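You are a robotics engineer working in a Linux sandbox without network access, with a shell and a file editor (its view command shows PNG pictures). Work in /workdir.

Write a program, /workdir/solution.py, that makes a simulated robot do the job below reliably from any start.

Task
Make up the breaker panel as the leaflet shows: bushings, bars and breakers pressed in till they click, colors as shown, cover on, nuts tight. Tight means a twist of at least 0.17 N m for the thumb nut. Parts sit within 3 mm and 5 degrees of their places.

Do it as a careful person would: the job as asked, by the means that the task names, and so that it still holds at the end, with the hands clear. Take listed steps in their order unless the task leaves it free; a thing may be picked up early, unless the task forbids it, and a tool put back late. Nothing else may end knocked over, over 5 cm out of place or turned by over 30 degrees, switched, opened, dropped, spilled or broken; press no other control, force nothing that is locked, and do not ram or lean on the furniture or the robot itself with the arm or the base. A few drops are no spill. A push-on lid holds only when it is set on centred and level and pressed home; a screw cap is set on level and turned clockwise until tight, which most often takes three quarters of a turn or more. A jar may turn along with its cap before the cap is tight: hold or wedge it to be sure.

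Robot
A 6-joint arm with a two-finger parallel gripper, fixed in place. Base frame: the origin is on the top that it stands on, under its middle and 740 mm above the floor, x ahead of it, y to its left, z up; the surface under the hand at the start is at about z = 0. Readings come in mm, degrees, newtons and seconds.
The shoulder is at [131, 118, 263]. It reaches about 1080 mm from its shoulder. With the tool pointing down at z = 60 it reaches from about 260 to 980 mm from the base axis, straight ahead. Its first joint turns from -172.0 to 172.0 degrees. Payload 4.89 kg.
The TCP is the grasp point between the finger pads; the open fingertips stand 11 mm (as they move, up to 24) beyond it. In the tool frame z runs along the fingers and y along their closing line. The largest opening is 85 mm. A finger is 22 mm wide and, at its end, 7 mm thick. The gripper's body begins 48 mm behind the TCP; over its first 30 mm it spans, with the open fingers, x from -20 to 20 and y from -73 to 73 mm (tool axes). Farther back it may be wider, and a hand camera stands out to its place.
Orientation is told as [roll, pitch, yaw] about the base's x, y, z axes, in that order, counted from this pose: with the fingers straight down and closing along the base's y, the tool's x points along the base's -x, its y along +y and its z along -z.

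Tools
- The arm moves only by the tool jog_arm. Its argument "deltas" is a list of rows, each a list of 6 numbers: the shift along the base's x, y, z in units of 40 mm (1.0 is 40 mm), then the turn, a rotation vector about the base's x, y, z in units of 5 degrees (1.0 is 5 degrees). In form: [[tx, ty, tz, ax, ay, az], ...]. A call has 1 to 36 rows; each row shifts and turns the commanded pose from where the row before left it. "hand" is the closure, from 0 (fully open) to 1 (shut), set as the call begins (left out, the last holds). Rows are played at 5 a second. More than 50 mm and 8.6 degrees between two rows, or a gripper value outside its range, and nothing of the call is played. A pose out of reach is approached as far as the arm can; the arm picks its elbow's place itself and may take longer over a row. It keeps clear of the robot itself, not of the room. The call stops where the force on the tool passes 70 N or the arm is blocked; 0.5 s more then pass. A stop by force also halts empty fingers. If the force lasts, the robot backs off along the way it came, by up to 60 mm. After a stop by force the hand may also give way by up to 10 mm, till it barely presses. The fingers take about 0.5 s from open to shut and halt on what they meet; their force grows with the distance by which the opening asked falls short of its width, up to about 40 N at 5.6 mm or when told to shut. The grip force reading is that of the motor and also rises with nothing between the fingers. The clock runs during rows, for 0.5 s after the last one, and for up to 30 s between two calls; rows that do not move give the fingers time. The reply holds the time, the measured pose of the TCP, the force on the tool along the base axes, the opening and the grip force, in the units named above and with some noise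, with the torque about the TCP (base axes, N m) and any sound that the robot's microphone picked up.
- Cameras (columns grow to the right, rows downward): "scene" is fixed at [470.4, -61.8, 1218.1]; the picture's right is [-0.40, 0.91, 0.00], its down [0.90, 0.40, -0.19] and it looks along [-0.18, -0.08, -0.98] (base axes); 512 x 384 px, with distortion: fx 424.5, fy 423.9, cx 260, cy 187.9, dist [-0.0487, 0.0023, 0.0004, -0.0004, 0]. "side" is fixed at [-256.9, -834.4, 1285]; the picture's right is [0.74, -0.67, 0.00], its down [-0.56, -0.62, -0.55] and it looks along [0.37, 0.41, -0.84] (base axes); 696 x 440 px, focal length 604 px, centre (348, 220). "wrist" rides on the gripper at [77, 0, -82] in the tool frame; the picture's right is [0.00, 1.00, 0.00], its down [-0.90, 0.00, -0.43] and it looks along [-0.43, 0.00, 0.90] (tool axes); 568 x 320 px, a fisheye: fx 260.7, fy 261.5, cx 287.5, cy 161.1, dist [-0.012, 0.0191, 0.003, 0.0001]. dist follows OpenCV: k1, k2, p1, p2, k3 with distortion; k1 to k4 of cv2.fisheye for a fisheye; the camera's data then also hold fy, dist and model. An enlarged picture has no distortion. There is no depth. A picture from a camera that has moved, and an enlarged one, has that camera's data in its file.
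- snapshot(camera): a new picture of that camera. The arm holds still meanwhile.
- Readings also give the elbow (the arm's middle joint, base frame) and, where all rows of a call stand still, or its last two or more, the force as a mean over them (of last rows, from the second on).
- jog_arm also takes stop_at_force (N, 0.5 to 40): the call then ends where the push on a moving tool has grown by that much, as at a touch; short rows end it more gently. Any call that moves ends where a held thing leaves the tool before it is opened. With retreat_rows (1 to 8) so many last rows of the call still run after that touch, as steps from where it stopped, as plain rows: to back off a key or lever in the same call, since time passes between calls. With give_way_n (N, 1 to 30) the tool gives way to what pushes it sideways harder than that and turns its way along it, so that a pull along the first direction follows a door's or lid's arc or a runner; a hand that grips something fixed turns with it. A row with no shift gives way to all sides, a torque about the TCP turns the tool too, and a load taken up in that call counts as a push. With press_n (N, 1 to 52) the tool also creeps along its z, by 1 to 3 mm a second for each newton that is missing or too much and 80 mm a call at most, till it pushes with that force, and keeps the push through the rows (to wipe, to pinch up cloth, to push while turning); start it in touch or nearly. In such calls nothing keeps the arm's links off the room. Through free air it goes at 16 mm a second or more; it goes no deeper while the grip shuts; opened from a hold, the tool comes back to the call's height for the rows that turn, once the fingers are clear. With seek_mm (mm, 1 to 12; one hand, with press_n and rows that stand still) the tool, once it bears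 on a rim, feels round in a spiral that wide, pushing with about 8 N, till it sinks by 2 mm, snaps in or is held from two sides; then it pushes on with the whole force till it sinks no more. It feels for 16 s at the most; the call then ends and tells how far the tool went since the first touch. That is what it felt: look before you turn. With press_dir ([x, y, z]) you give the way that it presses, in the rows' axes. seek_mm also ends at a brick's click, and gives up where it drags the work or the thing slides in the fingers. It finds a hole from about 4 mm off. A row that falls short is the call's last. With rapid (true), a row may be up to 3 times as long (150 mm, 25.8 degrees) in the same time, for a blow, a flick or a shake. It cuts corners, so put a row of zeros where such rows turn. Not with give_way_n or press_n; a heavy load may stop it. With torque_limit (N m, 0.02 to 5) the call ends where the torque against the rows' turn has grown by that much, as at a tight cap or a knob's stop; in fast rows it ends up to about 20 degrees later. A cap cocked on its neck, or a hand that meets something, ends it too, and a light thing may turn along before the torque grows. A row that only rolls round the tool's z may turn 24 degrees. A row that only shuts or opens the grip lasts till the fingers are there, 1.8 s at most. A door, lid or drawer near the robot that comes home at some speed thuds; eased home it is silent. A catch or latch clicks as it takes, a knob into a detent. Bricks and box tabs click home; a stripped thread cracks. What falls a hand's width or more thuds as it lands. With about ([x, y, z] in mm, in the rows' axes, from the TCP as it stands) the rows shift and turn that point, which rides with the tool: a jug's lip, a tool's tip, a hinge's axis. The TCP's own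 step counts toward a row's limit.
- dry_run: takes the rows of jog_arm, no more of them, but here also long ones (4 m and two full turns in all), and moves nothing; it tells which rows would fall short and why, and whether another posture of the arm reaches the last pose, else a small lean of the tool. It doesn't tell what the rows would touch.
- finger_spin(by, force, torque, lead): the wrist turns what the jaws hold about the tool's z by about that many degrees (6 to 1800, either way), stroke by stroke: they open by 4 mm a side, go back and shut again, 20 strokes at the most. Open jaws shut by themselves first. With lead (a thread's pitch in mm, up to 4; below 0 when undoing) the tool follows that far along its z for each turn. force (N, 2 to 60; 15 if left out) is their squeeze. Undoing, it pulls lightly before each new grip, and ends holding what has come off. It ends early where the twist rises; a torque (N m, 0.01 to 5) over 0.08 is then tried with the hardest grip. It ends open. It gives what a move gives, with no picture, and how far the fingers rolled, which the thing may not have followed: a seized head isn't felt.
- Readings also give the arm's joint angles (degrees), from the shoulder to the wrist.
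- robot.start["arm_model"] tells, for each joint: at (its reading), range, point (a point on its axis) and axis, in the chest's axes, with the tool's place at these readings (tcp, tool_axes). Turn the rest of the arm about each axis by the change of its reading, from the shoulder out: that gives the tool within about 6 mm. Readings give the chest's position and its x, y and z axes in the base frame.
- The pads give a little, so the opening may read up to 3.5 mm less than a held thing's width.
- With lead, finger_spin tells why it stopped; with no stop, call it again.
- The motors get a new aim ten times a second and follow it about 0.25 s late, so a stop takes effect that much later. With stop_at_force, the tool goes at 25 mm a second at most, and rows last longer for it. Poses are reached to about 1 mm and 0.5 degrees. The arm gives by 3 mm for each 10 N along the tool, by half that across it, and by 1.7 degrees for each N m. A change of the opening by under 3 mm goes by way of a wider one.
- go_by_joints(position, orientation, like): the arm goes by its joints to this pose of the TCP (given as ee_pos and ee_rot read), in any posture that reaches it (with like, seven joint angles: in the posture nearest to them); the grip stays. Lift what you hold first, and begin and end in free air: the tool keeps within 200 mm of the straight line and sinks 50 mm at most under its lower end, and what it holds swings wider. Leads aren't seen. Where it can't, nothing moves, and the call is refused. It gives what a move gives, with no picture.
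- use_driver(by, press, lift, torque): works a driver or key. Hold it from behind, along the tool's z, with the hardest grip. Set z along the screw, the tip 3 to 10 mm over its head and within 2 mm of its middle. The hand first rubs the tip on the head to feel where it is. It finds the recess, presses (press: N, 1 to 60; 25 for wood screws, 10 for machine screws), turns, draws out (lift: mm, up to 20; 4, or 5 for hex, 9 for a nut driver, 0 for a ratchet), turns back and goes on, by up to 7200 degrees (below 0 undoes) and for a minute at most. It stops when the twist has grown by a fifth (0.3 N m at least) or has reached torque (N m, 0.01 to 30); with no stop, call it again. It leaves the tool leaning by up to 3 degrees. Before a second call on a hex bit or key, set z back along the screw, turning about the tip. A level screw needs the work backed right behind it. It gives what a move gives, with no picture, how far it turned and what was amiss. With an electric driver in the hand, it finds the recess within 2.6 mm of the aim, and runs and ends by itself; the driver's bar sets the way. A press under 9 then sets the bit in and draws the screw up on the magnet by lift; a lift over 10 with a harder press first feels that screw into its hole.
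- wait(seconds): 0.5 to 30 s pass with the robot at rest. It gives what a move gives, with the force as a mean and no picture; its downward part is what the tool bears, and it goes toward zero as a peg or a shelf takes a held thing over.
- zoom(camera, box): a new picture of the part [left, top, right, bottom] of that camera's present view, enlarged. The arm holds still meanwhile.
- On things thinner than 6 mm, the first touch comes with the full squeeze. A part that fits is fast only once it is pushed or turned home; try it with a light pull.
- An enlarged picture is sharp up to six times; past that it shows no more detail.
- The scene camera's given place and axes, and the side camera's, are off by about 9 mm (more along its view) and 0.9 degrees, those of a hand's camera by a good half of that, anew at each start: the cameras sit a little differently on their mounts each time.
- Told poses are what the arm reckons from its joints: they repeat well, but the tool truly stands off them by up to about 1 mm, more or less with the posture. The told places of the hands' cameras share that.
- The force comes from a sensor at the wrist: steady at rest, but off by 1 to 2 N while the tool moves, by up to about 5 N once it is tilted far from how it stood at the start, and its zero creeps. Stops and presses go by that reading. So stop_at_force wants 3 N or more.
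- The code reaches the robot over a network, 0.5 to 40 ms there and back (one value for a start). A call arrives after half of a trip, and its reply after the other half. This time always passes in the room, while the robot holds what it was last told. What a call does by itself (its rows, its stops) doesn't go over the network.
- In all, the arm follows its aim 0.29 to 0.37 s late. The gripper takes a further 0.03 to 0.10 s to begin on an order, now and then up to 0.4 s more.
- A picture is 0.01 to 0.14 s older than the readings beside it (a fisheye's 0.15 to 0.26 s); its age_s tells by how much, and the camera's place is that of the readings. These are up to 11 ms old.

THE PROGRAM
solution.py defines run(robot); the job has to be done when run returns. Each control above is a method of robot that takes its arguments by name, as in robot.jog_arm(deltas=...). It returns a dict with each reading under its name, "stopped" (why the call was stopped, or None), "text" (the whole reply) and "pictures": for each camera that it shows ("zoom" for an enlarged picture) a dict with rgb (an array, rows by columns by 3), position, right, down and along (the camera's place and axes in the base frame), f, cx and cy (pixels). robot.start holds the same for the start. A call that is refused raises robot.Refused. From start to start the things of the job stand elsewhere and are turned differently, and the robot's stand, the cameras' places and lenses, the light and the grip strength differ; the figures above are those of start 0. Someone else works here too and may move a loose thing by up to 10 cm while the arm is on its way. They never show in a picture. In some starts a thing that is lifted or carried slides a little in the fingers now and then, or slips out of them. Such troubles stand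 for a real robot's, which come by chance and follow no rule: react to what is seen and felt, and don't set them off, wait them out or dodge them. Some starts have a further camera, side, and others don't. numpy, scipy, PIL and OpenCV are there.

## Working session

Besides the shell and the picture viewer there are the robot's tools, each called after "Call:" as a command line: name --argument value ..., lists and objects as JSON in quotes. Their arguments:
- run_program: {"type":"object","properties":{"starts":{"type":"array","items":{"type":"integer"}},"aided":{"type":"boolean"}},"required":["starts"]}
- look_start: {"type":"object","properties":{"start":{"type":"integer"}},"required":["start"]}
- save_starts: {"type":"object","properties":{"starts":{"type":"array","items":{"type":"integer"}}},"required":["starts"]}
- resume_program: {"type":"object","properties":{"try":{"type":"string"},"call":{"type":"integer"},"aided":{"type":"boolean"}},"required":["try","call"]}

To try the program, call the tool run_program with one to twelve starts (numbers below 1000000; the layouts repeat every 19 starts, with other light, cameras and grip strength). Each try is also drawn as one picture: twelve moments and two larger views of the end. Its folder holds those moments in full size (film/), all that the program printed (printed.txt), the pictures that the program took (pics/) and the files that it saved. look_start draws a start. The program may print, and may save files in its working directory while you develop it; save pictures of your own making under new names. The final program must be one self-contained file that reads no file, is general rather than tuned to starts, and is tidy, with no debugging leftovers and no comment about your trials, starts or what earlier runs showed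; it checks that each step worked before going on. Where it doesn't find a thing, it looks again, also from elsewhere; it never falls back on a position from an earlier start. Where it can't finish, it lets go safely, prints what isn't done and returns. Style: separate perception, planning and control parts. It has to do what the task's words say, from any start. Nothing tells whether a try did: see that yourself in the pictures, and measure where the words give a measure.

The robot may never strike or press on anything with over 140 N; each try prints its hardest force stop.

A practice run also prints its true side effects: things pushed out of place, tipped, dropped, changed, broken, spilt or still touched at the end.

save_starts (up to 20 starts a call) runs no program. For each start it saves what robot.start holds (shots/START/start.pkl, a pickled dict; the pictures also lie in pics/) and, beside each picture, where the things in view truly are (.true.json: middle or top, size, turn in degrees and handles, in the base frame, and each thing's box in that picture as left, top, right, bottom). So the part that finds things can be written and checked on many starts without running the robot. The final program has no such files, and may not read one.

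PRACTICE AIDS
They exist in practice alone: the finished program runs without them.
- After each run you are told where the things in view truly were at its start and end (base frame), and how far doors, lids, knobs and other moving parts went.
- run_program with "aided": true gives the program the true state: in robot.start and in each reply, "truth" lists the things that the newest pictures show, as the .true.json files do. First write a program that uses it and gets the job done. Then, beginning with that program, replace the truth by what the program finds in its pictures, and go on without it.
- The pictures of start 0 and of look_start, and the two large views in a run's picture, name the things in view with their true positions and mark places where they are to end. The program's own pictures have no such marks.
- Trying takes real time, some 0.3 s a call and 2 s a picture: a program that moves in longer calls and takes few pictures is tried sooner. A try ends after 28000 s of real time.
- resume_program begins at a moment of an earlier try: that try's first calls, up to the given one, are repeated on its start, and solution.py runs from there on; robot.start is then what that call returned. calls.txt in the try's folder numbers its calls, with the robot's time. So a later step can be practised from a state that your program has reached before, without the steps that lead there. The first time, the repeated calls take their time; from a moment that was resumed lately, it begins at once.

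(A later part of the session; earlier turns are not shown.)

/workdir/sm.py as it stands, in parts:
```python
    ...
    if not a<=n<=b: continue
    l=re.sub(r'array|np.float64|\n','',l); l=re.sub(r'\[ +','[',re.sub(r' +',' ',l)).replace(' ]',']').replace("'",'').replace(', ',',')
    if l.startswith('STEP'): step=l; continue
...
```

Call:
run_program --starts '[51,52,53,54,55,56,57,58,59,60,61,62]'

```text
start 51: the program ran to its end; ended at 1503 s after 874 calls; force stops 0; side effects: none; picture: runs/031_start51/film.png
truly, at the start (base frame, mm): panel cover middle [266.0, 197.0, 12.0], turned -77.0 degrees; feeder bushing middle [487.0, 278.0, 11.0], turned -95.0 degrees; cable bushing middle [528.0, 209.0, 11.0], turned -110.0 degrees; cable bushing middle [500.0, 152.0, 11.0], turned -63.0 degrees; cable bushing middle [468.0, 95.0, 11.0], turned -105.0 degrees; cable bushing middle [495.0, -42.0, 11.0], turned -57.0 degrees; neutral bar middle [62.0, -376.0, 11.0], turned -100.0 degrees; ground bar middle [189.0, -570.0, 11.0], turned -94.0 degrees; main breaker middle [403.0, -433.0, 37.0], turned -67.0 degrees; red breaker middle [414.0, -609.0, 37.0], turned -90.0 degrees; yellow breaker middle [300.0, -413.0, 37.0], turned -106.0 degrees; blue breaker middle [300.0, -646.0, 37.0], turned -112.0 degrees; white breaker middle [269.0, -535.0, 37.0], turned -102.0 degrees; yellow breaker middle [285.0, -587.0, 37.0], turned -90.0 degrees; green breaker middle [304.0, -467.0, 37.0], turned -87.0 degrees; blue breaker middle [400.0, -507.0, 37.0], turned -97.0 degrees
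truly, at the end (base frame, mm): panel cover middle [299.0, -190.0, 97.0], turned -90.0 degrees; feeder bushing middle [368.0, -75.0, 24.0], turned -159.0 degrees; cable bushing middle [368.0, -314.0, 24.0], turned 177.0 degrees; cable bushing middle [368.0, -256.0, 24.0], turned -123.0 degrees; cable bushing middle [368.0, -198.0, 24.0], turned -150.0 degrees; cable bushing middle [368.0, -140.0, 24.0], turned -147.0 degrees; neutral bar middle [225.0, -118.0, 32.0], turned -90.0 degrees; ground bar middle [225.0, -262.0, 32.0], turned -90.0 degrees; main breaker middle [294.0, -76.0, 64.0], turned -90.0 degrees; red breaker middle [294.0, -127.0, 64.0], turned -90.0 degrees; yellow breaker middle [294.0, -165.0, 64.0], turned -90.0 degrees; blue breaker middle [294.0, -292.0, 64.0], turned -90.0 degrees; white breaker middle [294.0, -215.0, 64.0], turned -90.0 degrees; yellow breaker middle [294.0, -317.0, 64.0], turned -90.0 degrees; green breaker middle [294.0, -266.0, 64.0], turned -90.0 degrees; blue breaker middle [294.0, -190.0, 64.0], turned -90.0 degrees
main breaker in slot 1: the main breaker slipped out of the fingers
blue breaker in slot 10: the blue breaker slipped out of the fingers
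The panel is made up.

start 52: the program ran to its end; ended at 2492 s after 1482 calls; force stops 0; side effects: none; picture: runs/031_start52/film.png
truly, at the start (base frame, mm): panel cover middle [259.0, 227.0, 12.0], turned -80.0 degrees; feeder bushing middle [548.0, 173.0, 11.0], turned -98.0 degrees; cable bushing middle [495.0, 197.0, 11.0], turned -95.0 degrees; cable bushing middle [547.0, 119.0, 11.0], turned -75.0 degrees; cable bushing middle [445.0, 103.0, 11.0], turned -84.0 degrees; cable bushing middle [447.0, -6.0, 11.0], turned -83.0 degrees; neutral bar middle [141.0, -455.0, 11.0], turned -93.0 degrees; ground bar middle [182.0, -581.0, 11.0], turned -119.0 degrees; main breaker middle [396.0, -411.0, 37.0], turned -88.0 degrees; red breaker middle [406.0, -666.0, 37.0], turned -109.0 degrees; yellow breaker middle [280.0, -424.0, 37.0], turned -106.0 degrees; blue breaker middle [305.0, -635.0, 37.0], turned -89.0 degrees; white breaker middle [285.0, -524.0, 37.0], turned -96.0 degrees; yellow breaker middle [273.0, -574.0, 37.0], turned -98.0 degrees; green breaker middle [285.0, -474.0, 37.0], turned -90.0 degrees; blue breaker middle [510.0, -488.0, 37.0], turned -74.0 degrees
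truly, at the end (base frame, mm): panel cover middle [258.0, 228.0, 12.0], turned -80.0 degrees; feeder bushing middle [368.0, -75.0, 24.0], turned -12.0 degrees; cable bushing middle [368.0, -256.0, 24.0], turned -155.0 degrees; cable bushing middle [368.0, -314.0, 24.0], turned -99.0 degrees; cable bushing middle [368.0, -198.0, 24.0], turned -100.0 degrees; cable bushing middle [368.0, -140.0, 24.0], turned -113.0 degrees; neutral bar middle [225.0, -118.0, 32.0], turned -90.0 degrees; ground bar middle [225.0, -262.0, 32.0], turned -90.0 degrees; main breaker middle [294.0, -76.0, 64.0], turned -90.0 degrees; red breaker middle [294.0, -127.0, 64.0], turned -90.0 degrees; yellow breaker middle [294.0, -165.0, 64.0], turned -90.0 degrees; blue breaker middle [294.0, -292.0, 64.0], turned -90.0 degrees; white breaker middle [294.0, -215.0, 64.0], turned -90.0 degrees; yellow breaker middle [276.0, -549.0, 38.0], turned -159.0 degrees; green breaker middle [294.0, -266.0, 64.0], turned -90.0 degrees; blue breaker middle [294.0, -190.0, 64.0], turned -90.0 degrees
cable bushing in hole 4: (dropped)
ground bar in its seat: (dropped)
blue breaker in slot 6: the blue breaker slipped out of the fingers
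stopped: DEV TIME LIMIT
Not done: yellow breaker in slot 11; cover on the studs; thumb nut on the left stud; thumb nut on the right stud

start 53: the program ran to its end; ended at 2673 s after 1502 calls; force stops 0; side effects: none; picture: runs/031_start53/film.png
truly, at the start (base frame, mm): panel cover middle [277.0, 202.0, 12.0], turned -96.0 degrees; feeder bushing middle [561.0, 257.0, 11.0], turned -70.0 degrees; cable bushing middle [474.0, 212.0, 11.0], turned -122.0 degrees; cable bushing middle [490.0, 114.0, 11.0], turned -97.0 degrees; cable bushing middle [434.0, 130.0, 11.0], turned -87.0 degrees; cable bushing middle [452.0, 59.0, 11.0], turned -110.0 degrees; neutral bar middle [88.0, -386.0, 11.0], turned -93.0 degrees; ground bar middle [137.0, -582.0, 11.0], turned -92.0 degrees; main breaker middle [416.0, -435.0, 37.0], turned -79.0 degrees; red breaker middle [423.0, -644.0, 37.0], turned -96.0 degrees; yellow breaker middle [277.0, -427.0, 37.0], turned -97.0 degrees; blue breaker middle [286.0, -669.0, 37.0], turned -117.0 degrees; white breaker middle [302.0, -518.0, 37.0], turned -89.0 degrees; yellow breaker middle [314.0, -607.0, 37.0], turned -94.0 degrees; green breaker middle [285.0, -474.0, 37.0], turned -90.0 degrees; blue breaker middle [459.0, -507.0, 37.0], turned -89.0 degrees
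truly, at the end (base frame, mm): panel cover middle [300.0, -191.0, 97.0], turned -90.0 degrees; feeder bushing middle [368.0, -75.0, 24.0], turned -161.0 degrees; cable bushing middle [368.0, -314.0, 24.0], turned 64.0 degrees; cable bushing middle [368.0, -198.0, 24.0], turned -101.0 degrees; cable bushing middle [368.0, -256.0, 24.0], turned 161.0 degrees; cable bushing middle [368.0, -140.0, 24.0], turned -138.0 degrees; neutral bar middle [225.0, -118.0, 32.0], turned -90.0 degrees; ground bar middle [225.0, -262.0, 32.0], turned -90.0 degrees; main breaker middle [294.0, -76.0, 64.0], turned -90.0 degrees; red breaker middle [294.0, -126.0, 64.0], turned -90.0 degrees; yellow breaker middle [294.0, -164.0, 64.0], turned -90.0 degrees; blue breaker middle [294.0, -291.0, 64.0], turned -90.0 degrees; white breaker middle [294.0, -215.0, 64.0], turned -89.0 degrees; yellow breaker middle [294.0, -317.0, 64.0], turned -90.0 degrees; green breaker middle [294.0, -266.0, 64.0], turned -90.0 degrees; blue breaker middle [294.0, -190.0, 64.0], turned -90.0 degrees
feeder bushing in hole 1: (dropped)
cable bushing in hole 3: the fingers missed the cable bushing
cable bushing in hole 5: the cable bushing slipped out of the fingers
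The panel is made up.

start 54: the program ran to its end; ended at 2140 s after 871 calls; force stops 0; side effects: none; picture: runs/031_start54/film.png
truly, at the start (base frame, mm): panel cover middle [271.0, 215.0, 12.0], turned -83.0 degrees; feeder bushing middle [550.0, 276.0, 11.0], turned -118.0 degrees; cable bushing middle [501.0, 174.0, 11.0], turned -70.0 degrees; cable bushing middle [436.0, 154.0, 11.0], turned -79.0 degrees; cable bushing middle [486.0, 96.0, 11.0], turned -110.0 degrees; cable bushing middle [431.0, 99.0, 11.0], turned -85.0 degrees; neutral bar middle [176.0, -466.0, 11.0], turned -93.0 degrees; ground bar middle [83.0, -496.0, 11.0], turned -126.0 degrees; main breaker middle [404.0, -438.0, 37.0], turned -82.0 degrees; red breaker middle [444.0, -640.0, 37.0], turned -119.0 degrees; yellow breaker middle [273.0, -421.0, 37.0], turned -92.0 degrees; blue breaker middle [288.0, -679.0, 37.0], turned -106.0 degrees; white breaker middle [262.0, -521.0, 37.0], turned -89.0 degrees; yellow breaker middle [274.0, -591.0, 37.0], turned -65.0 degrees; green breaker middle [286.0, -469.0, 37.0], turned -89.0 degrees; blue breaker middle [432.0, -511.0, 37.0], turned -83.0 degrees
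truly, at the end (base frame, mm): panel cover middle [271.0, 215.0, 12.0], turned -83.0 degrees; feeder bushing middle [512.0, 17.0, 17.0], turned 145.0 degrees; cable bushing middle [501.0, 174.0, 11.0], turned -70.0 degrees; cable bushing middle [436.0, 154.0, 11.0], turned -79.0 degrees; cable bushing middle [486.0, 96.0, 11.0], turned -110.0 degrees; cable bushing middle [431.0, 99.0, 11.0], turned -85.0 degrees; neutral bar middle [176.0, -466.0, 11.0], turned -93.0 degrees; ground bar middle [83.0, -496.0, 11.0], turned -126.0 degrees; main breaker middle [404.0, -438.0, 37.0], turned -82.0 degrees; red breaker middle [444.0, -640.0, 37.0], turned -119.0 degrees; yellow breaker middle [273.0, -421.0, 37.0], turned -92.0 degrees; blue breaker middle [288.0, -679.0, 37.0], turned -106.0 degrees; white breaker middle [262.0, -521.0, 37.0], turned -89.0 degrees; yellow breaker middle [274.0, -591.0, 37.0], turned -65.0 degrees; green breaker middle [286.0, -469.0, 37.0], turned -89.0 degrees; blue breaker middle [432.0, -511.0, 37.0], turned -83.0 degrees
feeder bushing in hole 1: the feeder bushing slipped out of the fingers
feeder bushing in hole 1: the feeder bushing can't be got hold of
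feeder bushing in hole 1: the feeder bushing can't be got hold of
feeder bushing in hole 1: the feeder bushing can't be got hold of
feeder bushing in hole 1: the feeder bushing can't be got hold of
feeder bushing in hole 1: the feeder bushing can't be got hold of
feeder bushing in hole 1: the feeder bushing can't be got hold of
feeder bushing in hole 1: the feeder bushing can't be got hold of
feeder bushing in hole 1: the feeder bushing can't be got hold of
stopped: the feeder bushing in hole 1 doesn't work out
Not done: feeder bushing in hole 1; cable bushing in hole 2; cable bushing in hole 3; cable bushing in hole 4; cable bushing in hole 5; neutral bar in

start 55: the program ran to its end; ended at 1506 s after 919 calls; force stops 0; side effects: none; picture: runs/031_start55/film.png
truly, at the start (base frame, mm): panel cover middle [299.0, 207.0, 12.0], turned -88.0 degrees; feeder bushing middle [560.0, 255.0, 11.0], turned -91.0 degrees; cable bushing middle [444.0, 260.0, 11.0], turned -110.0 degrees; cable bushing middle [503.0, 42.0, 11.0], turned -87.0 degrees; cable bushing middle [558.0, 61.0, 11.0], turned -54.0 degrees; cable bushing middle [446.0, 58.0, 11.0], turned -113.0 degrees; neutral bar middle [136.0, -387.0, 11.0], turned -55.0 degrees; ground bar middle [164.0, -538.0, 11.0], turned -94.0 degrees; main breaker middle [415.0, -412.0, 37.0], turned -84.0 degrees; red breaker middle [398.0, -637.0, 37.0], turned -56.0 degrees; yellow breaker middle [316.0, -419.0, 37.0], turned -81.0 degrees; blue breaker middle [292.0, -690.0, 37.0], turned -111.0 degrees; white breaker middle [281.0, -517.0, 37.0], turned -86.0 degrees; yellow breaker middle [297.0, -595.0, 37.0], turned -90.0 degrees; green breaker middle [289.0, -468.0, 37.0],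 turned -95.0 degrees; blue breaker middle [424.0, -482.0, 37.0], turned -113.0 degrees
truly, at the end (base frame, mm): panel cover middle [300.0, -191.0, 97.0], turned -90.0 degrees; feeder bushing middle [368.0, -75.0, 24.0], turned -84.0 degrees; cable bushing middle [368.0, -198.0, 24.0], turned 175.0 degrees; cable bushing middle [368.0, -256.0, 24.0], turned -163.0 degrees; cable bushing middle [368.0, -140.0, 24.0], turned -143.0 degrees; neutral bar middle [225.0, -118.0, 32.0], turned -90.0 degrees; ground bar middle [225.0, -262.0, 32.0], turned -90.0 degrees; main breaker middle [294.0, -76.0, 64.0], turned -90.0 degrees; red breaker middle [294.0, -126.0, 64.0], turned -90.0 degrees; yellow breaker middle [294.0, -165.0, 64.0], turned -90.0 degrees; blue breaker middle [294.0, -292.0, 64.0], turned -90.0 degrees; white breaker middle [294.0, -215.0, 64.0], turned -90.0 degrees; yellow breaker middle [294.0, -317.0, 64.0], turned -90.0 degrees; green breaker middle [294.0, -266.0, 64.0], turned -90.0 degrees; blue breaker middle [294.0, -190.0, 64.0], turned -90.0 degrees; yellow breaker middle [294.0, -241.0, 64.0], turned -90.0 degrees
red breaker in slot 3: (dropped)
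white breaker in slot 7: (dropped)
yellow breaker in slot 8: (dropped)
The panel is made up.

start 56: the program ran to its end; ended at 2070 s after 1263 calls; force stops 0; side effects: none; picture: runs/031_start56/film.png
truly, at the start (base frame, mm): panel cover middle [249.0, 224.0, 12.0], turned -99.0 degrees; feeder bushing middle [560.0, 256.0, 11.0], turned -110.0 degrees; cable bushing middle [501.0, 237.0, 11.0], turned -113.0 degrees; cable bushing middle [453.0, 191.0, 11.0], turned -91.0 degrees; cable bushing middle [414.0, 118.0, 11.0], turned -80.0 degrees; cable bushing middle [451.0, 69.0, 11.0], turned -104.0 degrees; neutral bar middle [100.0, -331.0, 11.0], turned -83.0 degrees; ground bar middle [78.0, -570.0, 11.0], turned -123.0 degrees; main breaker middle [427.0, -417.0, 37.0], turned -90.0 degrees; red breaker middle [482.0, -632.0, 37.0], turned -114.0 degrees; yellow breaker middle [273.0, -411.0, 37.0], turned -84.0 degrees; blue breaker middle [262.0, -671.0, 37.0], turned -91.0 degrees; white breaker middle [279.0, -529.0, 37.0], turned -85.0 degrees; yellow breaker middle [260.0, -602.0, 37.0], turned -90.0 degrees; green breaker middle [305.0, -480.0, 37.0], turned -89.0 degrees; blue breaker middle [535.0, -458.0, 37.0], turned -107.0 degrees
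truly, at the end (base frame, mm): panel cover middle [299.0, -189.0, 97.0], turned -90.0 degrees; feeder bushing middle [368.0, -75.0, 24.0], turned -42.0 degrees; cable bushing middle [368.0, -314.0, 24.0], turned 173.0 degrees; cable bushing middle [368.0, -256.0, 24.0], turned -165.0 degrees; cable bushing middle [368.0, -198.0, 24.0], turned -139.0 degrees; cable bushing middle [368.0, -140.0, 24.0], turned -145.0 degrees; neutral bar middle [225.0, -118.0, 32.0], turned -90.0 degrees; ground bar middle [225.0, -262.0, 32.0], turned -90.0 degrees; main breaker middle [294.0, -76.0, 64.0], turned -90.0 degrees; red breaker middle [294.0, -126.0, 64.0], turned -90.0 degrees; yellow breaker middle [294.0, -317.0, 64.0], turned -90.0 degrees; blue breaker middle [294.0, -291.0, 64.0], turned -90.0 degrees; white breaker middle [294.0, -215.0, 64.0], turned -90.0 degrees; yellow breaker middle [294.0, -241.0, 64.0], turned -90.0 degrees; green breaker middle [294.0, -266.0, 64.0], turned -90.0 degrees; blue breaker middle [294.0, -190.0, 64.0], turned -90.0 degrees
cable bushing in hole 2: (dropped)
yellow breaker in slot 5: (dropped)
white breaker in slot 7: the white breaker slipped out of the fingers
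The panel is made up.

start 57: the program ran to its end; ended at 1481 s after 809 calls; force stops 0; side effects: none; picture: runs/031_start57/film.png
truly, at the start (base frame, mm): panel cover middle [243.0, 210.0, 12.0], turned -86.0 degrees; feeder bushing middle [527.0, 199.0, 11.0], turned -98.0 degrees; cable bushing middle [398.0, 165.0, 11.0], turned -105.0 degrees; cable bushing middle [395.0, 221.0, 11.0], turned -85.0 degrees; cable bushing middle [456.0, 119.0, 11.0], turned -109.0 degrees; cable bushing middle [395.0, 66.0, 11.0], turned -109.0 degrees; neutral bar middle [111.0, -336.0, 11.0], turned -63.0 degrees; ground bar middle [116.0, -581.0, 11.0], turned -126.0 degrees; main breaker middle [422.0, -430.0, 37.0], turned -90.0 degrees; red breaker middle [537.0, -542.0, 37.0], turned -56.0 degrees; yellow breaker middle [264.0, -422.0, 37.0], turned -90.0 degrees; blue breaker middle [292.0, -690.0, 37.0], turned -98.0 degrees; white breaker middle [308.0, -521.0, 37.0], turned -91.0 degrees; yellow breaker middle [355.0, -629.0, 37.0], turned -113.0 degrees; green breaker middle [277.0, -474.0, 37.0], turned -89.0 degrees; blue breaker middle [426.0, -507.0, 37.0], turned -88.0 degrees
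truly, at the end (base frame, mm): panel cover middle [299.0, -191.0, 97.0], turned -90.0 degrees; feeder bushing middle [368.0, -75.0, 24.0], turned -121.0 degrees; cable bushing middle [368.0, -256.0, 24.0], turned -165.0 degrees; cable bushing middle [368.0, -314.0, 24.0], turned -159.0 degrees; cable bushing middle [368.0, -198.0, 24.0], turned -155.0 degrees; neutral bar middle [225.0, -118.0, 32.0], turned -90.0 degrees; ground bar middle [225.0, -262.0, 32.0], turned -90.0 degrees; main breaker middle [294.0, -76.0, 64.0], turned -90.0 degrees; red breaker middle [294.0, -127.0, 64.0], turned -90.0 degrees; yellow breaker middle [294.0, -165.0, 64.0], turned -90.0 degrees; blue breaker middle [294.0, -292.0, 64.0], turned -90.0 degrees; white breaker middle [294.0, -215.0, 64.0], turned -90.0 degrees; yellow breaker middle [294.0, -317.0, 64.0], turned -90.0 degrees; green breaker middle [294.0, -266.0, 64.0], turned -90.0 degrees; blue breaker middle [294.0, -190.0, 64.0], turned -90.0 degrees; yellow breaker middle [294.0, -241.0, 64.0], turned -90.0 degrees
The panel is made up.

start 58: the program ran to its end; ended at 1506 s after 836 calls; force stops 0; side effects: none; picture: runs/031_start58/film.png
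truly, at the start (base frame, mm): panel cover middle [271.0, 233.0, 12.0], turned -88.0 degrees; feeder bushing middle [512.0, 204.0, 11.0], turned -120.0 degrees; cable bushing middle [434.0, 271.0, 11.0], turned -110.0 degrees; cable bushing middle [477.0, 147.0, 11.0], turned -90.0 degrees; cable bushing middle [554.0, 51.0, 11.0], turned -54.0 degrees; cable bushing middle [325.0, 29.0, 11.0], turned -68.0 degrees; neutral bar middle [123.0, -360.0, 11.0], turned -94.0 degrees; ground bar middle [179.0, -611.0, 11.0], turned -82.0 degrees; main breaker middle [384.0, -418.0, 37.0], turned -90.0 degrees; red breaker middle [425.0, -659.0, 37.0], turned -68.0 degrees; yellow breaker middle [285.0, -413.0, 37.0], turned -88.0 degrees; blue breaker middle [278.0, -640.0, 37.0], turned -107.0 degrees; white breaker middle [299.0, -535.0, 37.0], turned -96.0 degrees; yellow breaker middle [285.0, -587.0, 37.0], turned -90.0 degrees; green breaker middle [262.0, -473.0, 37.0], turned -89.0 degrees; blue breaker middle [506.0, -481.0, 37.0], turned -97.0 degrees
truly, at the end (base frame, mm): panel cover middle [300.0, -190.0, 97.0], turned -90.0 degrees; feeder bushing middle [368.0, -75.0, 24.0], turned -128.0 degrees; cable bushing middle [368.0, -198.0, 24.0], turned 176.0 degrees; cable bushing middle [368.0, -140.0, 24.0], turned -135.0 degrees; cable bushing middle [368.0, -256.0, 24.0], turned -142.0 degrees; neutral bar middle [225.0, -118.0, 32.0], turned -90.0 degrees; ground bar middle [225.0, -262.0, 32.0], turned -90.0 degrees; main breaker middle [294.0, -76.0, 64.0], turned -90.0 degrees; red breaker middle [294.0, -127.0, 64.0], turned -90.0 degrees; yellow breaker middle [294.0, -165.0, 64.0], turned -90.0 degrees; blue breaker middle [294.0, -292.0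, 64.0], turned -90.0 degrees; white breaker middle [294.0, -215.0, 64.0], turned -90.0 degrees; yellow breaker middle [294.0, -317.0, 64.0], turned -90.0 degrees; green breaker middle [294.0, -266.0, 64.0], turned -90.0 degrees; blue breaker middle [294.0, -190.0, 64.0], turned -90.0 degrees; yellow breaker middle [294.0, -241.0, 64.0], turned -90.0 degrees
The panel is made up.

start 59: the program ran to its end; ended at 2511 s after 1087 calls; force stops 0; side effects: none; picture: runs/031_start59/film.png
truly, at the start (base frame, mm): panel cover middle [271.0, 182.0, 12.0], turned -90.0 degrees; feeder bushing middle [514.0, 252.0, 11.0], turned -107.0 degrees; cable bushing middle [430.0, 271.0, 11.0], turned -73.0 degrees; cable bushing middle [490.0, 181.0, 11.0], turned -100.0 degrees; cable bushing middle [505.0, -31.0, 11.0], turned -104.0 degrees; cable bushing middle [461.0, 64.0, 11.0], turned -75.0 degrees; neutral bar middle [121.0, -357.0, 11.0], turned -91.0 degrees; ground bar middle [185.0, -627.0, 11.0], turned -95.0 degrees; main breaker middle [382.0, -443.0, 37.0], turned -93.0 degrees; red breaker middle [467.0, -631.0, 37.0], turned -119.0 degrees; yellow breaker middle [287.0, -402.0, 37.0], turned -87.0 degrees; blue breaker middle [304.0, -651.0, 37.0], turned -80.0 degrees; white breaker middle [295.0, -523.0, 37.0], turned -91.0 degrees; yellow breaker middle [278.0, -584.0, 37.0], turned -91.0 degrees; green breaker middle [282.0, -472.0, 37.0], turned -92.0 degrees; blue breaker middle [423.0, -510.0, 37.0], turned -81.0 degrees
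truly, at the end (base frame, mm): panel cover middle [271.0, 182.0, 12.0], turned -90.0 degrees; feeder bushing middle [368.0, -75.0, 24.0], turned -175.0 degrees; cable bushing middle [368.0, -314.0, 24.0], turned -162.0 degrees; cable bushing middle [368.0, -256.0, 24.0], turned -161.0 degrees; cable bushing middle [368.0, -140.0, 24.0], turned -180.0 degrees; cable bushing middle [368.0, -198.0, 24.0], turned -120.0 degrees; neutral bar middle [225.0, -118.0, 32.0], turned -90.0 degrees; ground bar middle [223.0, -262.0, 31.0], turned -90.0 degrees; main breaker middle [382.0, -443.0, 37.0], turned -93.0 degrees; red breaker middle [467.0, -631.0, 37.0], turned -119.0 degrees; yellow breaker middle [287.0, -402.0, 37.0], turned -87.0 degrees; blue breaker middle [304.0, -651.0, 37.0], turned -80.0 degrees; white breaker middle [295.0, -523.0, 37.0], turned -91.0 degrees; yellow breaker middle [278.0, -584.0, 37.0], turned -91.0 degrees; green breaker middle [282.0, -472.0, 37.0], turned -92.0 degrees; blue breaker middle [423.0, -510.0, 37.0], turned -81.0 degrees
ground bar in its seat: (dropped)
ground bar in its seat: the fingers missed the ground bar
ground bar in its seat: the ground bar can't be got hold of
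ground bar in its seat: the ground bar can't be got hold of
ground bar in its seat: the ground bar can't be got hold of
ground bar in its seat: the ground bar can't be got hold of
stopped: the ground bar in its seat doesn't work out
Not done: ground bar in its seat; main breaker in slot 1; red breaker in slot 3; yellow breaker in slot 5; blue breaker in slot 6; white breaker in sl

start 60: the program ran to its end; ended at 1337 s after 810 calls; force stops 0; side effects: none; picture: runs/031_start60/film.png
truly, at the start (base frame, mm): panel cover middle [269.0, 210.0, 12.0], turned -89.0 degrees; feeder bushing middle [516.0, 145.0, 11.0], turned -58.0 degrees; cable bushing middle [516.0, 234.0, 11.0], turned -113.0 degrees; cable bushing middle [521.0, 86.0, 11.0], turned -79.0 degrees; cable bushing middle [459.0, 137.0, 11.0], turned -82.0 degrees; cable bushing middle [440.0, 9.0, 11.0], turned -55.0 degrees; neutral bar middle [151.0, -409.0, 11.0], turned -65.0 degrees; ground bar middle [159.0, -566.0, 11.0], turned -51.0 degrees; main breaker middle [392.0, -430.0, 37.0], turned -91.0 degrees; red breaker middle [461.0, -634.0, 37.0], turned -79.0 degrees; yellow breaker middle [277.0, -425.0, 37.0], turned -90.0 degrees; blue breaker middle [296.0, -657.0, 37.0], turned -102.0 degrees; white breaker middle [275.0, -525.0, 37.0], turned -106.0 degrees; yellow breaker middle [294.0, -577.0, 37.0], turned -93.0 degrees; green breaker middle [285.0, -474.0, 37.0], turned -90.0 degrees; blue breaker middle [379.0, -500.0, 37.0], turned -88.0 degrees
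truly, at the end (base frame, mm): panel cover middle [300.0, -190.0, 97.0], turned -90.0 degrees; feeder bushing middle [368.0, -75.0, 24.0], turned -67.0 degrees; cable bushing middle [368.0, -314.0, 24.0], turned 173.0 degrees; cable bushing middle [368.0, -198.0, 24.0], turned -142.0 degrees; cable bushing middle [368.0, -256.0, 24.0], turned -141.0 degrees; cable bushing middle [368.0, -140.0, 24.0], turned -84.0 degrees; neutral bar middle [225.0, -118.0, 32.0], turned -90.0 degrees; ground bar middle [225.0, -262.0, 32.0], turned -90.0 degrees; main breaker middle [294.0, -76.0, 65.0], turned -90.0 degrees; red breaker middle [294.0, -126.0, 64.0], turned -90.0 degrees; yellow breaker middle [294.0, -164.0, 64.0], turned -90.0 degrees; blue breaker middle [294.0, -291.0, 64.0], turned -90.0 degrees; white breaker middle [294.0, -215.0, 64.0], turned -90.0 degrees; yellow breaker middle [294.0, -241.0, 64.0], turned -90.0 degrees; green breaker middle [294.0, -266.0, 64.0], turned -90.0 degrees; blue breaker middle [294.0, -190.0, 64.0], turned -90.0 degrees
The panel is made up.

start 61: the program ran to its end; ended at 1834 s after 1046 calls; force stops 0; side effects: none; picture: runs/031_start61/film.png
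truly, at the start (base frame, mm): panel cover middle [277.0, 227.0, 12.0], turned -86.0 degrees; feeder bushing middle [501.0, 291.0, 11.0], turned -52.0 degrees; cable bushing middle [511.0, 193.0, 11.0], turned -102.0 degrees; cable bushing middle [433.0, 174.0, 11.0], turned -102.0 degrees; cable bushing middle [448.0, 105.0, 11.0], turned -65.0 degrees; cable bushing middle [425.0, 18.0, 11.0], turned -123.0 degrees; neutral bar middle [67.0, -376.0, 11.0], turned -94.0 degrees; ground bar middle [147.0, -548.0, 11.0], turned -61.0 degrees; main breaker middle [383.0, -415.0, 37.0], turned -91.0 degrees; red breaker middle [474.0, -652.0, 37.0], turned -119.0 degrees; yellow breaker middle [269.0, -425.0, 37.0], turned -91.0 degrees; blue breaker middle [338.0, -685.0, 37.0], turned -117.0 degrees; white breaker middle [304.0, -532.0, 37.0], turned -89.0 degrees; yellow breaker middle [300.0, -599.0, 37.0], turned -114.0 degrees; green breaker middle [269.0, -487.0, 37.0], turned -95.0 degrees; blue breaker middle [509.0, -419.0, 37.0], turned -94.0 degrees
truly, at the end (base frame, mm): panel cover middle [300.0, -190.0, 97.0], turned -90.0 degrees; feeder bushing middle [368.0, -75.0, 24.0], turned -74.0 degrees; cable bushing middle [368.0, -314.0, 24.0], turned -177.0 degrees; cable bushing middle [368.0, -256.0, 24.0], turned -163.0 degrees; cable bushing middle [368.0, -198.0, 24.0], turned -96.0 degrees; neutral bar middle [225.0, -118.0, 32.0], turned -90.0 degrees; ground bar middle [225.0, -262.0, 32.0], turned -90.0 degrees; main breaker middle [294.0, -76.0, 64.0], turned -90.0 degrees; red breaker middle [294.0, -126.0, 64.0], turned -90.0 degrees; yellow breaker middle [294.0, -164.0, 64.0], turned -90.0 degrees; blue breaker middle [294.0, -291.0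, 64.0], turned -90.0 degrees; white breaker middle [294.0, -215.0, 64.0], turned -90.0 degrees; yellow breaker middle [294.0, -241.0, 64.0], turned -89.0 degrees; green breaker middle [294.0, -266.0, 64.0], turned -90.0 degrees; blue breaker middle [294.0, -190.0, 64.0], turned -90.0 degrees; yellow breaker middle [294.0, -317.0, 64.0], turned -90.0 degrees
cover on the studs: (dropped)
thumb nut on the left stud: (dropped)
The panel is made up.

start 62: the program ran to its end; ended at 2118 s after 1246 calls; force stops 0; side effects: none; picture: runs/031_start62/film.png
truly, at the start (base frame, mm): panel cover middle [288.0, 198.0, 12.0], turned -85.0 degrees; feeder bushing middle [500.0, 276.0, 11.0], turned -118.0 degrees; cable bushing middle [497.0, 122.0, 11.0], turned -69.0 degrees; cable bushing middle [455.0, 193.0, 11.0], turned -88.0 degrees; cable bushing middle [571.0, 65.0, 11.0], turned -69.0 degrees; cable bushing middle [456.0, 41.0, 11.0], turned -57.0 degrees; neutral bar middle [105.0, -398.0, 11.0], turned -64.0 degrees; ground bar middle [179.0, -568.0, 11.0], turned -121.0 degrees; main breaker middle [383.0, -438.0, 37.0], turned -95.0 degrees; red breaker middle [508.0, -538.0, 37.0], turned -65.0 degrees; yellow breaker middle [284.0, -415.0, 37.0], turned -70.0 degrees; blue breaker middle [342.0, -684.0, 37.0], turned -66.0 degrees; white breaker middle [297.0, -518.0, 37.0], turned -90.0 degrees; yellow breaker middle [288.0, -595.0, 37.0], turned -85.0 degrees; green breaker middle [285.0, -474.0, 37.0], turned -90.0 degrees; blue breaker middle [406.0, -508.0, 37.0], turned -93.0 degrees
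truly, at the end (base frame, mm): panel cover middle [300.0, -189.0, 97.0], turned -90.0 degrees; feeder bushing middle [368.0, -75.0, 24.0], turned -141.0 degrees; cable bushing middle [368.0, -198.0, 24.0], turned -130.0 degrees; cable bushing middle [368.0, -256.0, 24.0], turned -133.0 degrees; cable bushing middle [368.0, -140.0, 24.0], turned -58.0 degrees; neutral bar middle [225.0, -118.0, 32.0], turned -90.0 degrees; ground bar middle [225.0, -262.0, 32.0], turned -90.0 degrees; main breaker middle [294.0, -76.0, 64.0], turned -90.0 degrees; red breaker middle [294.0, -127.0, 64.0], turned -90.0 degrees; yellow breaker middle [294.0, -165.0, 64.0], turned -90.0 degrees; blue breaker middle [294.0, -292.0, 64.0], turned -89.0 degrees; white breaker middle [294.0, -215.0, 64.0], turned -90.0 degrees; yellow breaker middle [294.0, -317.0, 64.0], turned -90.0 degrees; green breaker middle [294.0, -266.0, 64.0], turned -90.0 degrees; blue breaker middle [294.0, -190.0, 64.0], turned -90.0 degrees; yellow breaker middle [294.0, -241.0, 64.0], turned -90.0 degrees
cable bushing in hole 2: the cable bushing slipped out of the fingers
flipping the wrist: go_by_joints was refused: it found no way there; nothing moved
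white breaker in slot 7: (dropped)
The panel is made up.
```

```bash
cd /workdir && cp -r src src_031 && for r in 52 54 59; do echo == $r; grep -E "STEP|PRINT|INDUCED|DRY|PLAN_|FIND_TUMBLED \(36" runs/031_start$r/log.txt | sed -E 's/np.float64//; s/ +/ /g; s/\(36, array\([^)]*\)//' | cut -c1-200 | tail -n +1 > /tmp/l$r.txt; wc -l /tmp/l$r.txt; done; head -14 /tmp/l54.txt; echo; sed -n '/INDUCED/,$p' /tmp/l59.txt | head -40
```

```text
== 52
55 /tmp/l52.txt
== 54
96 /tmp/l54.txt
== 59
84 /tmp/l59.txt
STEP 0 feeder bushing in hole 1
PRINT feeder bushing in hole 1: the feeder bushing slipped out of the fingers
 FIND_TUMBLED , 'feeder bushing [512.6 17.4 16.9] up [-0.48 -0.86 -0.17] h 155 s 0.69') 5.4s
 PLAN_RELOCATION ('feeder bushing [512.6 17.4 16.9] up [-0.48 -0.86 -0.17] h 155 s 0.69', None) 25.5s
 PLAN_DRAG None 3.7s
PRINT feeder bushing in hole 1: the feeder bushing can't be got hold of
 FIND_TUMBLED , 'feeder bushing [512.9 17.4 16.9] up [ 0.48 0.86 -0.16] h -24 s 0.71') 6.8s
 PLAN_RELOCATION ('feeder bushing [512.9 17.4 16.9] up [ 0.48 0.86 -0.16] h -24 s 0.71', None) 20.7s
 PLAN_DRAG None 3.2s
PRINT feeder bushing in hole 1: the feeder bushing can't be got hold of
 FIND_TUMBLED , 'feeder bushing [512.6 17.5 17. ] up [ 0.87 0.47 -0.16] h -36 s 0.74') 5.3s
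 PLAN_RELOCATION ('feeder bushing [512.6 17.5 17. ] up [ 0.87 0.47 -0.16] h -36 s 0.74', None) 20.0s
 PLAN_DRAG None 3.6s
PRINT feeder bushing in hole 1: the feeder bushing can't be got hold of

INDUCED
PRINT ground bar in its seat: (dropped)
 FIND_TUMBLED , 'ground bar [ 221.4 -263.1 37.7] up [-0.18 -0.01 0.98] h -174 s 0.76') 17.5s
 PLAN_RELOCATION ('ground bar [ 221.4 -263.1 37.7] up [-0.18 -0.01 0.98] h -174 s 0.76', ((9.599999999999977), False, '[ 232.47 -294.09 65.74] [21.6 0. 95.8]', '[447.88 233.66 41.58] [ 0. 0.5 31.1]', 
PRINT ground bar in its seat: the fingers missed the ground bar
 FIND_TUMBLED , 'ground bar [ 215.4 -263.1 35.8] up [-0.51 -0.05 0.86] h -173 s 0.78') 3.0s
 PLAN_RELOCATION ('ground bar [ 215.4 -263.1 35.8] up [-0.51 -0.05 0.86] h -173 s 0.78', None) 21.2s
 PLAN_DRAG ('[ 219.74 -263.86 73.23] [ 0. 10. -179.9]', array([60. , 0.07, 0. ])) 1.9s
 FIND_TUMBLED , 'ground bar [ 218.8 -262.9 37.4] up [-0.2 -0.01 0.98] h -172 s 0.77') 3.3s
 PLAN_RELOCATION ('ground bar [ 218.8 -262.9 37.4] up [-0.2 -0.01 0.98] h -172 s 0.77', None) 22.4s
 PLAN_DRAG ('[ 219.3 -261.36 72.92] [0. 0. 0.1]', array([ 11.4 , -11.37, 0. ])) 2.5s
 FIND_TUMBLED , 'ground bar [ 215.3 -263.2 35.5] up [-0.51 -0.05 0.86] h -173 s 0.79') 3.3s
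 PLAN_RELOCATION ('ground bar [ 215.3 -263.2 35.5] up [-0.51 -0.05 0.86] h -173 s 0.79', None) 19.1s
 PLAN_DRAG ('[ 219.62 -263.98 72.84] [ 0. 10. -179.9]', array([42.37, 42.48, 0. ])) 1.9s
 FIND_TUMBLED , 'ground bar [ 214.7 -260.9 35.2] up [-0.43 -0.04 0.9 ] h -172 s 0.81') 3.3s
 PLAN_RELOCATION ('ground bar [ 214.7 -260.9 35.2] up [-0.43 -0.04 0.9 ] h -172 s 0.81', None) 20.9s
 PLAN_DRAG ('[ 220.03 -261.45 72.68] [ 0. 10. -179.9]', array([ 0.07, -60. , 0. ])) 3.3s
 FIND_TUMBLED , 'ground bar [ 217.4 -263.4 33.6] up [0.99 0.06 0.15] h -17 s 0.75') 3.8s
 PLAN_RELOCATION ('ground bar [ 217.4 -263.4 33.6] up [0.99 0.06 0.15] h -17 s 0.75', None) 25.4s
 PLAN_DRAG None 3.4s
PRINT ground bar in its seat: the ground bar can't be got hold of
 FIND_TUMBLED , 'ground bar [ 217.5 -263.4 33.3] up [0.99 0.06 0.14] h -18 s 0.77') 3.8s
 PLAN_RELOCATION ('ground bar [ 217.5 -263.4 33.3] up [0.99 0.06 0.14] h -18 s 0.77', None) 28.6s
 PLAN_DRAG ('[ 218.38 -260.88 65.03] [0. 0. 0.1]', array([60. , 0.07, 0. ])) 2.2s
 FIND_TUMBLED , 'ground bar [ 223.2 -262.4 30.6] up [-0.99 0. 0.16] h -180 s 0.76') 3.3s
 PLAN_RELOCATION ('ground bar [ 223.2 -262.4 30.6] up [-0.99 0. 0.16] h -180 s 0.76', None) 23.6s
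 PLAN_DRAG ('[ 224.37 -262.38 61.64] [0. 0. 0.1]', array([42.37, 42.48, 0. ])) 1.8s
 FIND_TUMBLED , 'ground bar [ 224. -262.5 29.1] up [-1. -0. 0.06] h 180 s 0.75') 4.4s
 PLAN_RELOCATION ('ground bar [ 224. -262.5 29.1] up [-1. -0. 0.06] h 180 s 0.75', None) 31.0s
 PLAN_DRAG ('[ 229.67 -262.49 62.93] [ 0. 22. -179.9]', array([ 42.48, -42.37, 0. ])) 7.3s
 FIND_TUMBLED , 'ground bar [ 223. -262.9 31. ] up [-0.99 -0.02 0.15] h 174 s 0.77') 3.6s
 PLAN_RELOCATION ('ground bar [ 223. -262.9 31. ] up [-0.99 -0.02 0.15] h 174 s 0.77', None) 25.2s
 PLAN_DRAG None 3.6s
PRINT ground bar in its seat: the ground bar can't be got hold of
 FIND_TUMBLED , 'ground bar [ 223. -262.9 30.9] up [-0.99 -0.01 0.15] h 176 s 0.77') 3.1s
 PLAN_RELOCATION ('ground bar [ 223. -262.9 30.9] up [-0.99 -0.01 0.15] h 176 s 0.77', None) 23.7s
 PLAN_DRAG ('[ 222.85 -262.01 62. ] [0. 0. 0.1]', array([42.37, 42.48, 0. ])) 1.7s
 FIND_TUMBLED , 'ground bar [ 223.8 -262.4 30. ] up [1. 0. 0.07] h -0 s 0.76') 3.9s
 PLAN_RELOCATION ('ground bar [ 223.8 -262.4 30. ] up [1. 0. 0.07] h -0 s 0.76', None) 26.1s
 PLAN_DRAG ('[ 229.38 -262.38 61.7 ] [0. 0. 0.1]', array([60. , 0.07, 0. ])) 1.7s
```

```bash
cd /workdir && for r in 51 52 53 54 55 56 57 58 59 60 61 62; do echo -n "$r: "; grep SAVED runs/031_start$r/log.txt | tail -1 | tr '\n' ' '; stat -c %y runs/031_start$r/log.txt | cut -c12-19; done; tail -32 /tmp/l52.txt; for r in 51 53 55 56 57 58 60 61 62; do echo -n "$r: "; grep -c "fin " runs/031_start$r/log.txt | tr '\n' ' '; grep -E "FIND_NUT" runs/031_start$r/log.txt | awk '{print $(NF-1)}' | tr -d '[]' | tr '\n' ' '; grep -o "rose to the torque[^|]*" runs/031_start$r/log.txt | wc -l; done
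```

```text
51: SAVED a22 at call 739 real 1689 21:41:02
52: SAVED a32 at call 1480 real 3940 22:11:11
53: SAVED a33 at call 1347 real 3544 22:16:53
54: SAVED a24 at call 835 real 3362 22:04:24
55: SAVED a22 at call 775 real 1695 21:41:37
56: SAVED a30 at call 1118 real 2700 21:58:56
57: SAVED a19 at call 663 real 1560 21:41:17
58: SAVED a19 at call 684 real 1514 21:41:14
59: SAVED a30 at call 1046 real 3837 22:13:20
60: SAVED a19 at call 677 real 1503 21:37:18
61: SAVED a25 at call 906 real 2312 21:52:00
62: SAVED a30 at call 1117 real 2694 21:58:35
STEP 12 yellow breaker in slot 8
INDUCED
PRINT yellow breaker in slot 8: (dropped)
 FIND_TUMBLED , 'yellow breaker [ 282.9 -426.7 13. ] up [-0. 1. -0.02] h 52 s 0.80') 2.3s
 PLAN_RELOCATION ('yellow breaker [ 282.9 -426.7 13. ] up [-0. 1. -0.02] h 52 s 0.80', None) 10.4s
 PLAN_DRAG ('[ 284.84 -428.19 49.2 ] [ 0. 0. 44.9]', array([-60. , 0.13, 0. ])) 0.7s
 FIND_TUMBLED , 'yellow breaker [ 223.7 -426.6 12.6] up [ 0.01 1. -0.02] h 52 s 0.82') 2.3s
 FIND_TUMBLED , 'green breaker [ 284. -510. 12.7] up [-0.02 1. -0.03] h -2 s 0.82') 2.3s
 PLAN_RELOCATION ('yellow breaker [ 223.7 -426.6 12.6] up [ 0.01 1. -0.02] h 52 s 0.82', ((75.0), False, '[ 221.44 -424.95 20.13] [ 0.8 50. -37.2]', '[493.18 196.9 35.19] [ -0. -41.2 24.4]', array([0.
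 PLAN_RELOCATION ('green breaker [ 284. -510. 12.7] up [-0.02 1. -0.03] h -2 s 0.82', ((75.0), False, '[ 284.11 -513.41 26.12] [ -1.2 40. -92.7]', '[ 211.73 -506.6 41.2 ] [ 0. -51.5 150.6]', array([ 0
STEP 13 green breaker in slot 9
STEP 14 blue breaker in slot 10
STEP 15 yellow breaker in slot 11
INDUCED
PRINT yellow breaker in slot 11: (dropped)
 FIND_TUMBLED , 'yellow breaker [493.8 -91.6 38.2] up [-0.47 0.07 -0.88] h -108 s 0.40') 14.7s
 FIND_TUMBLED , 'yellow breaker [ 385.5 -230.4 63.4] up [-0.86 0.1 -0.5 ] h 80 s 0.26') 15.2s
 FIND_TUMBLED , 'yellow breaker [498. -91. 34.5] up [-0.47 0.54 -0.7 ] h -107 s 0.71') 15.5s
 PLAN_RELOCATION ('yellow breaker [498. -91. 34.5] up [-0.47 0.54 -0.7 ] h -107 s 0.71', ((75.0), False, '[485.28 -94.02 46.82] [ 28.6 -8.8 -22. ]', '[ 276.51 -553.86 30.76] [ 0. 42.2 -68.6]', array([
 FIND_TUMBLED , 'yellow breaker [ 274.3 -549.1 12.4] up [-0. 1. 0.] h -159 s 0.84') 3.3s
 PLAN_RELOCATION ('yellow breaker [ 274.3 -549.1 12.4] up [-0. 1. 0.] h -159 s 0.84', ((75.0), True, '[ 275.25 -551.74 19.69] [ -0.2 50. 110.8]', '[ 270.43 -555.71 35.34] [ -0. -40. 51.4]', array([-0.
PRINT yellow breaker in slot 11: the yellow breaker slipped out of the fingers
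 FIND_TUMBLED , 'yellow breaker [ 239.2 -268.8 79.4] up [-0.31 -0.19 -0.93] h 94 s 0.49') 10.7s
 FIND_TUMBLED , 'yellow breaker [ 386.7 -236.4 49.4] up [ 0.42 0.1 -0.9 ] h 93 s 0.23') 9.0s
 PLAN_RELOCATION ('yellow breaker [ 239.2 -268.8 79.4] up [-0.31 -0.19 -0.93] h 94 s 0.49', ((24.2), False, '[ 246.54 -274.45 117.94] [ 13.9 -39.2 81.1]', '[ 287.9 -583.01 56.46] [ 0. 31.5 -68.6]', ar
PRINT yellow breaker in slot 11: the fingers missed the yellow breaker
 FIND_TUMBLED , 'yellow breaker [ 239.8 -268.6 84.7] up [-0.32 -0.18 -0.93] h 93 s 0.34') 9.1s
 FIND_TUMBLED , 'yellow breaker [ 385.8 -178.1 60.6] up [-0.83 0.1 -0.54] h 81 s 0.30') 9.9s
 FIND_TUMBLED , 'yellow breaker [ 416.3 -496.2 34.8] up [-0.66 0. -0.75] h 126 s 0.78') 2.2s
 PLAN_RELOCATION ('yellow breaker [ 416.3 -496.2 34.8] up [-0.66 0. -0.75] h 126 s 0.78', ((24.2), False, '[ 429.01 -513.82 57.58] [ 0.2 30. -53.8]', '[ 274.04 -547.54 69.97] [ 0. -18.5 -68.6]', array
PRINT stopped: DEV TIME LIMIT
PRINT Not done: yellow breaker in slot 11; cover on the studs; thumb nut on the left stud; thumb nut on the right stud
51: 4 5.22 4.72 1.64 0.15 0.16 4.83 4.89 1.27 0.97 0.54 0.51 2
53: 19  4.43  0.15 -0.41  4.45 0.88 0.48  2
55: 2   1.31 0.52 0.68 5.79 5.51 1.69 0.84 0.65 0.63 2
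56: 9 4.63 4.49 1.46 0.12 -0.35 4.51 4.52 0.75 0.74 0.26 -0.21 2
57: 18 4.43 4.25  0.76 0.19 -0.72 4.63 4.85  0.25 0.15 2
58: 17 5.41 5.03 1.06 1.06  0.28 5.28 5.09 1.64 0.55 0.45 2
60: 2 5.46 5.01 1.32 0.32 0.09 5.81 5.07 1.54 0.74 0.58 0.65 2
61: 12 4.99 3.97 1.24 0.59  4.7 4.48 1.47 0.16 -0.36 2
62: 11 4.41 4.78 0.94 0.44  4.34 4.55 0.93 0.55 -0.41 2
```

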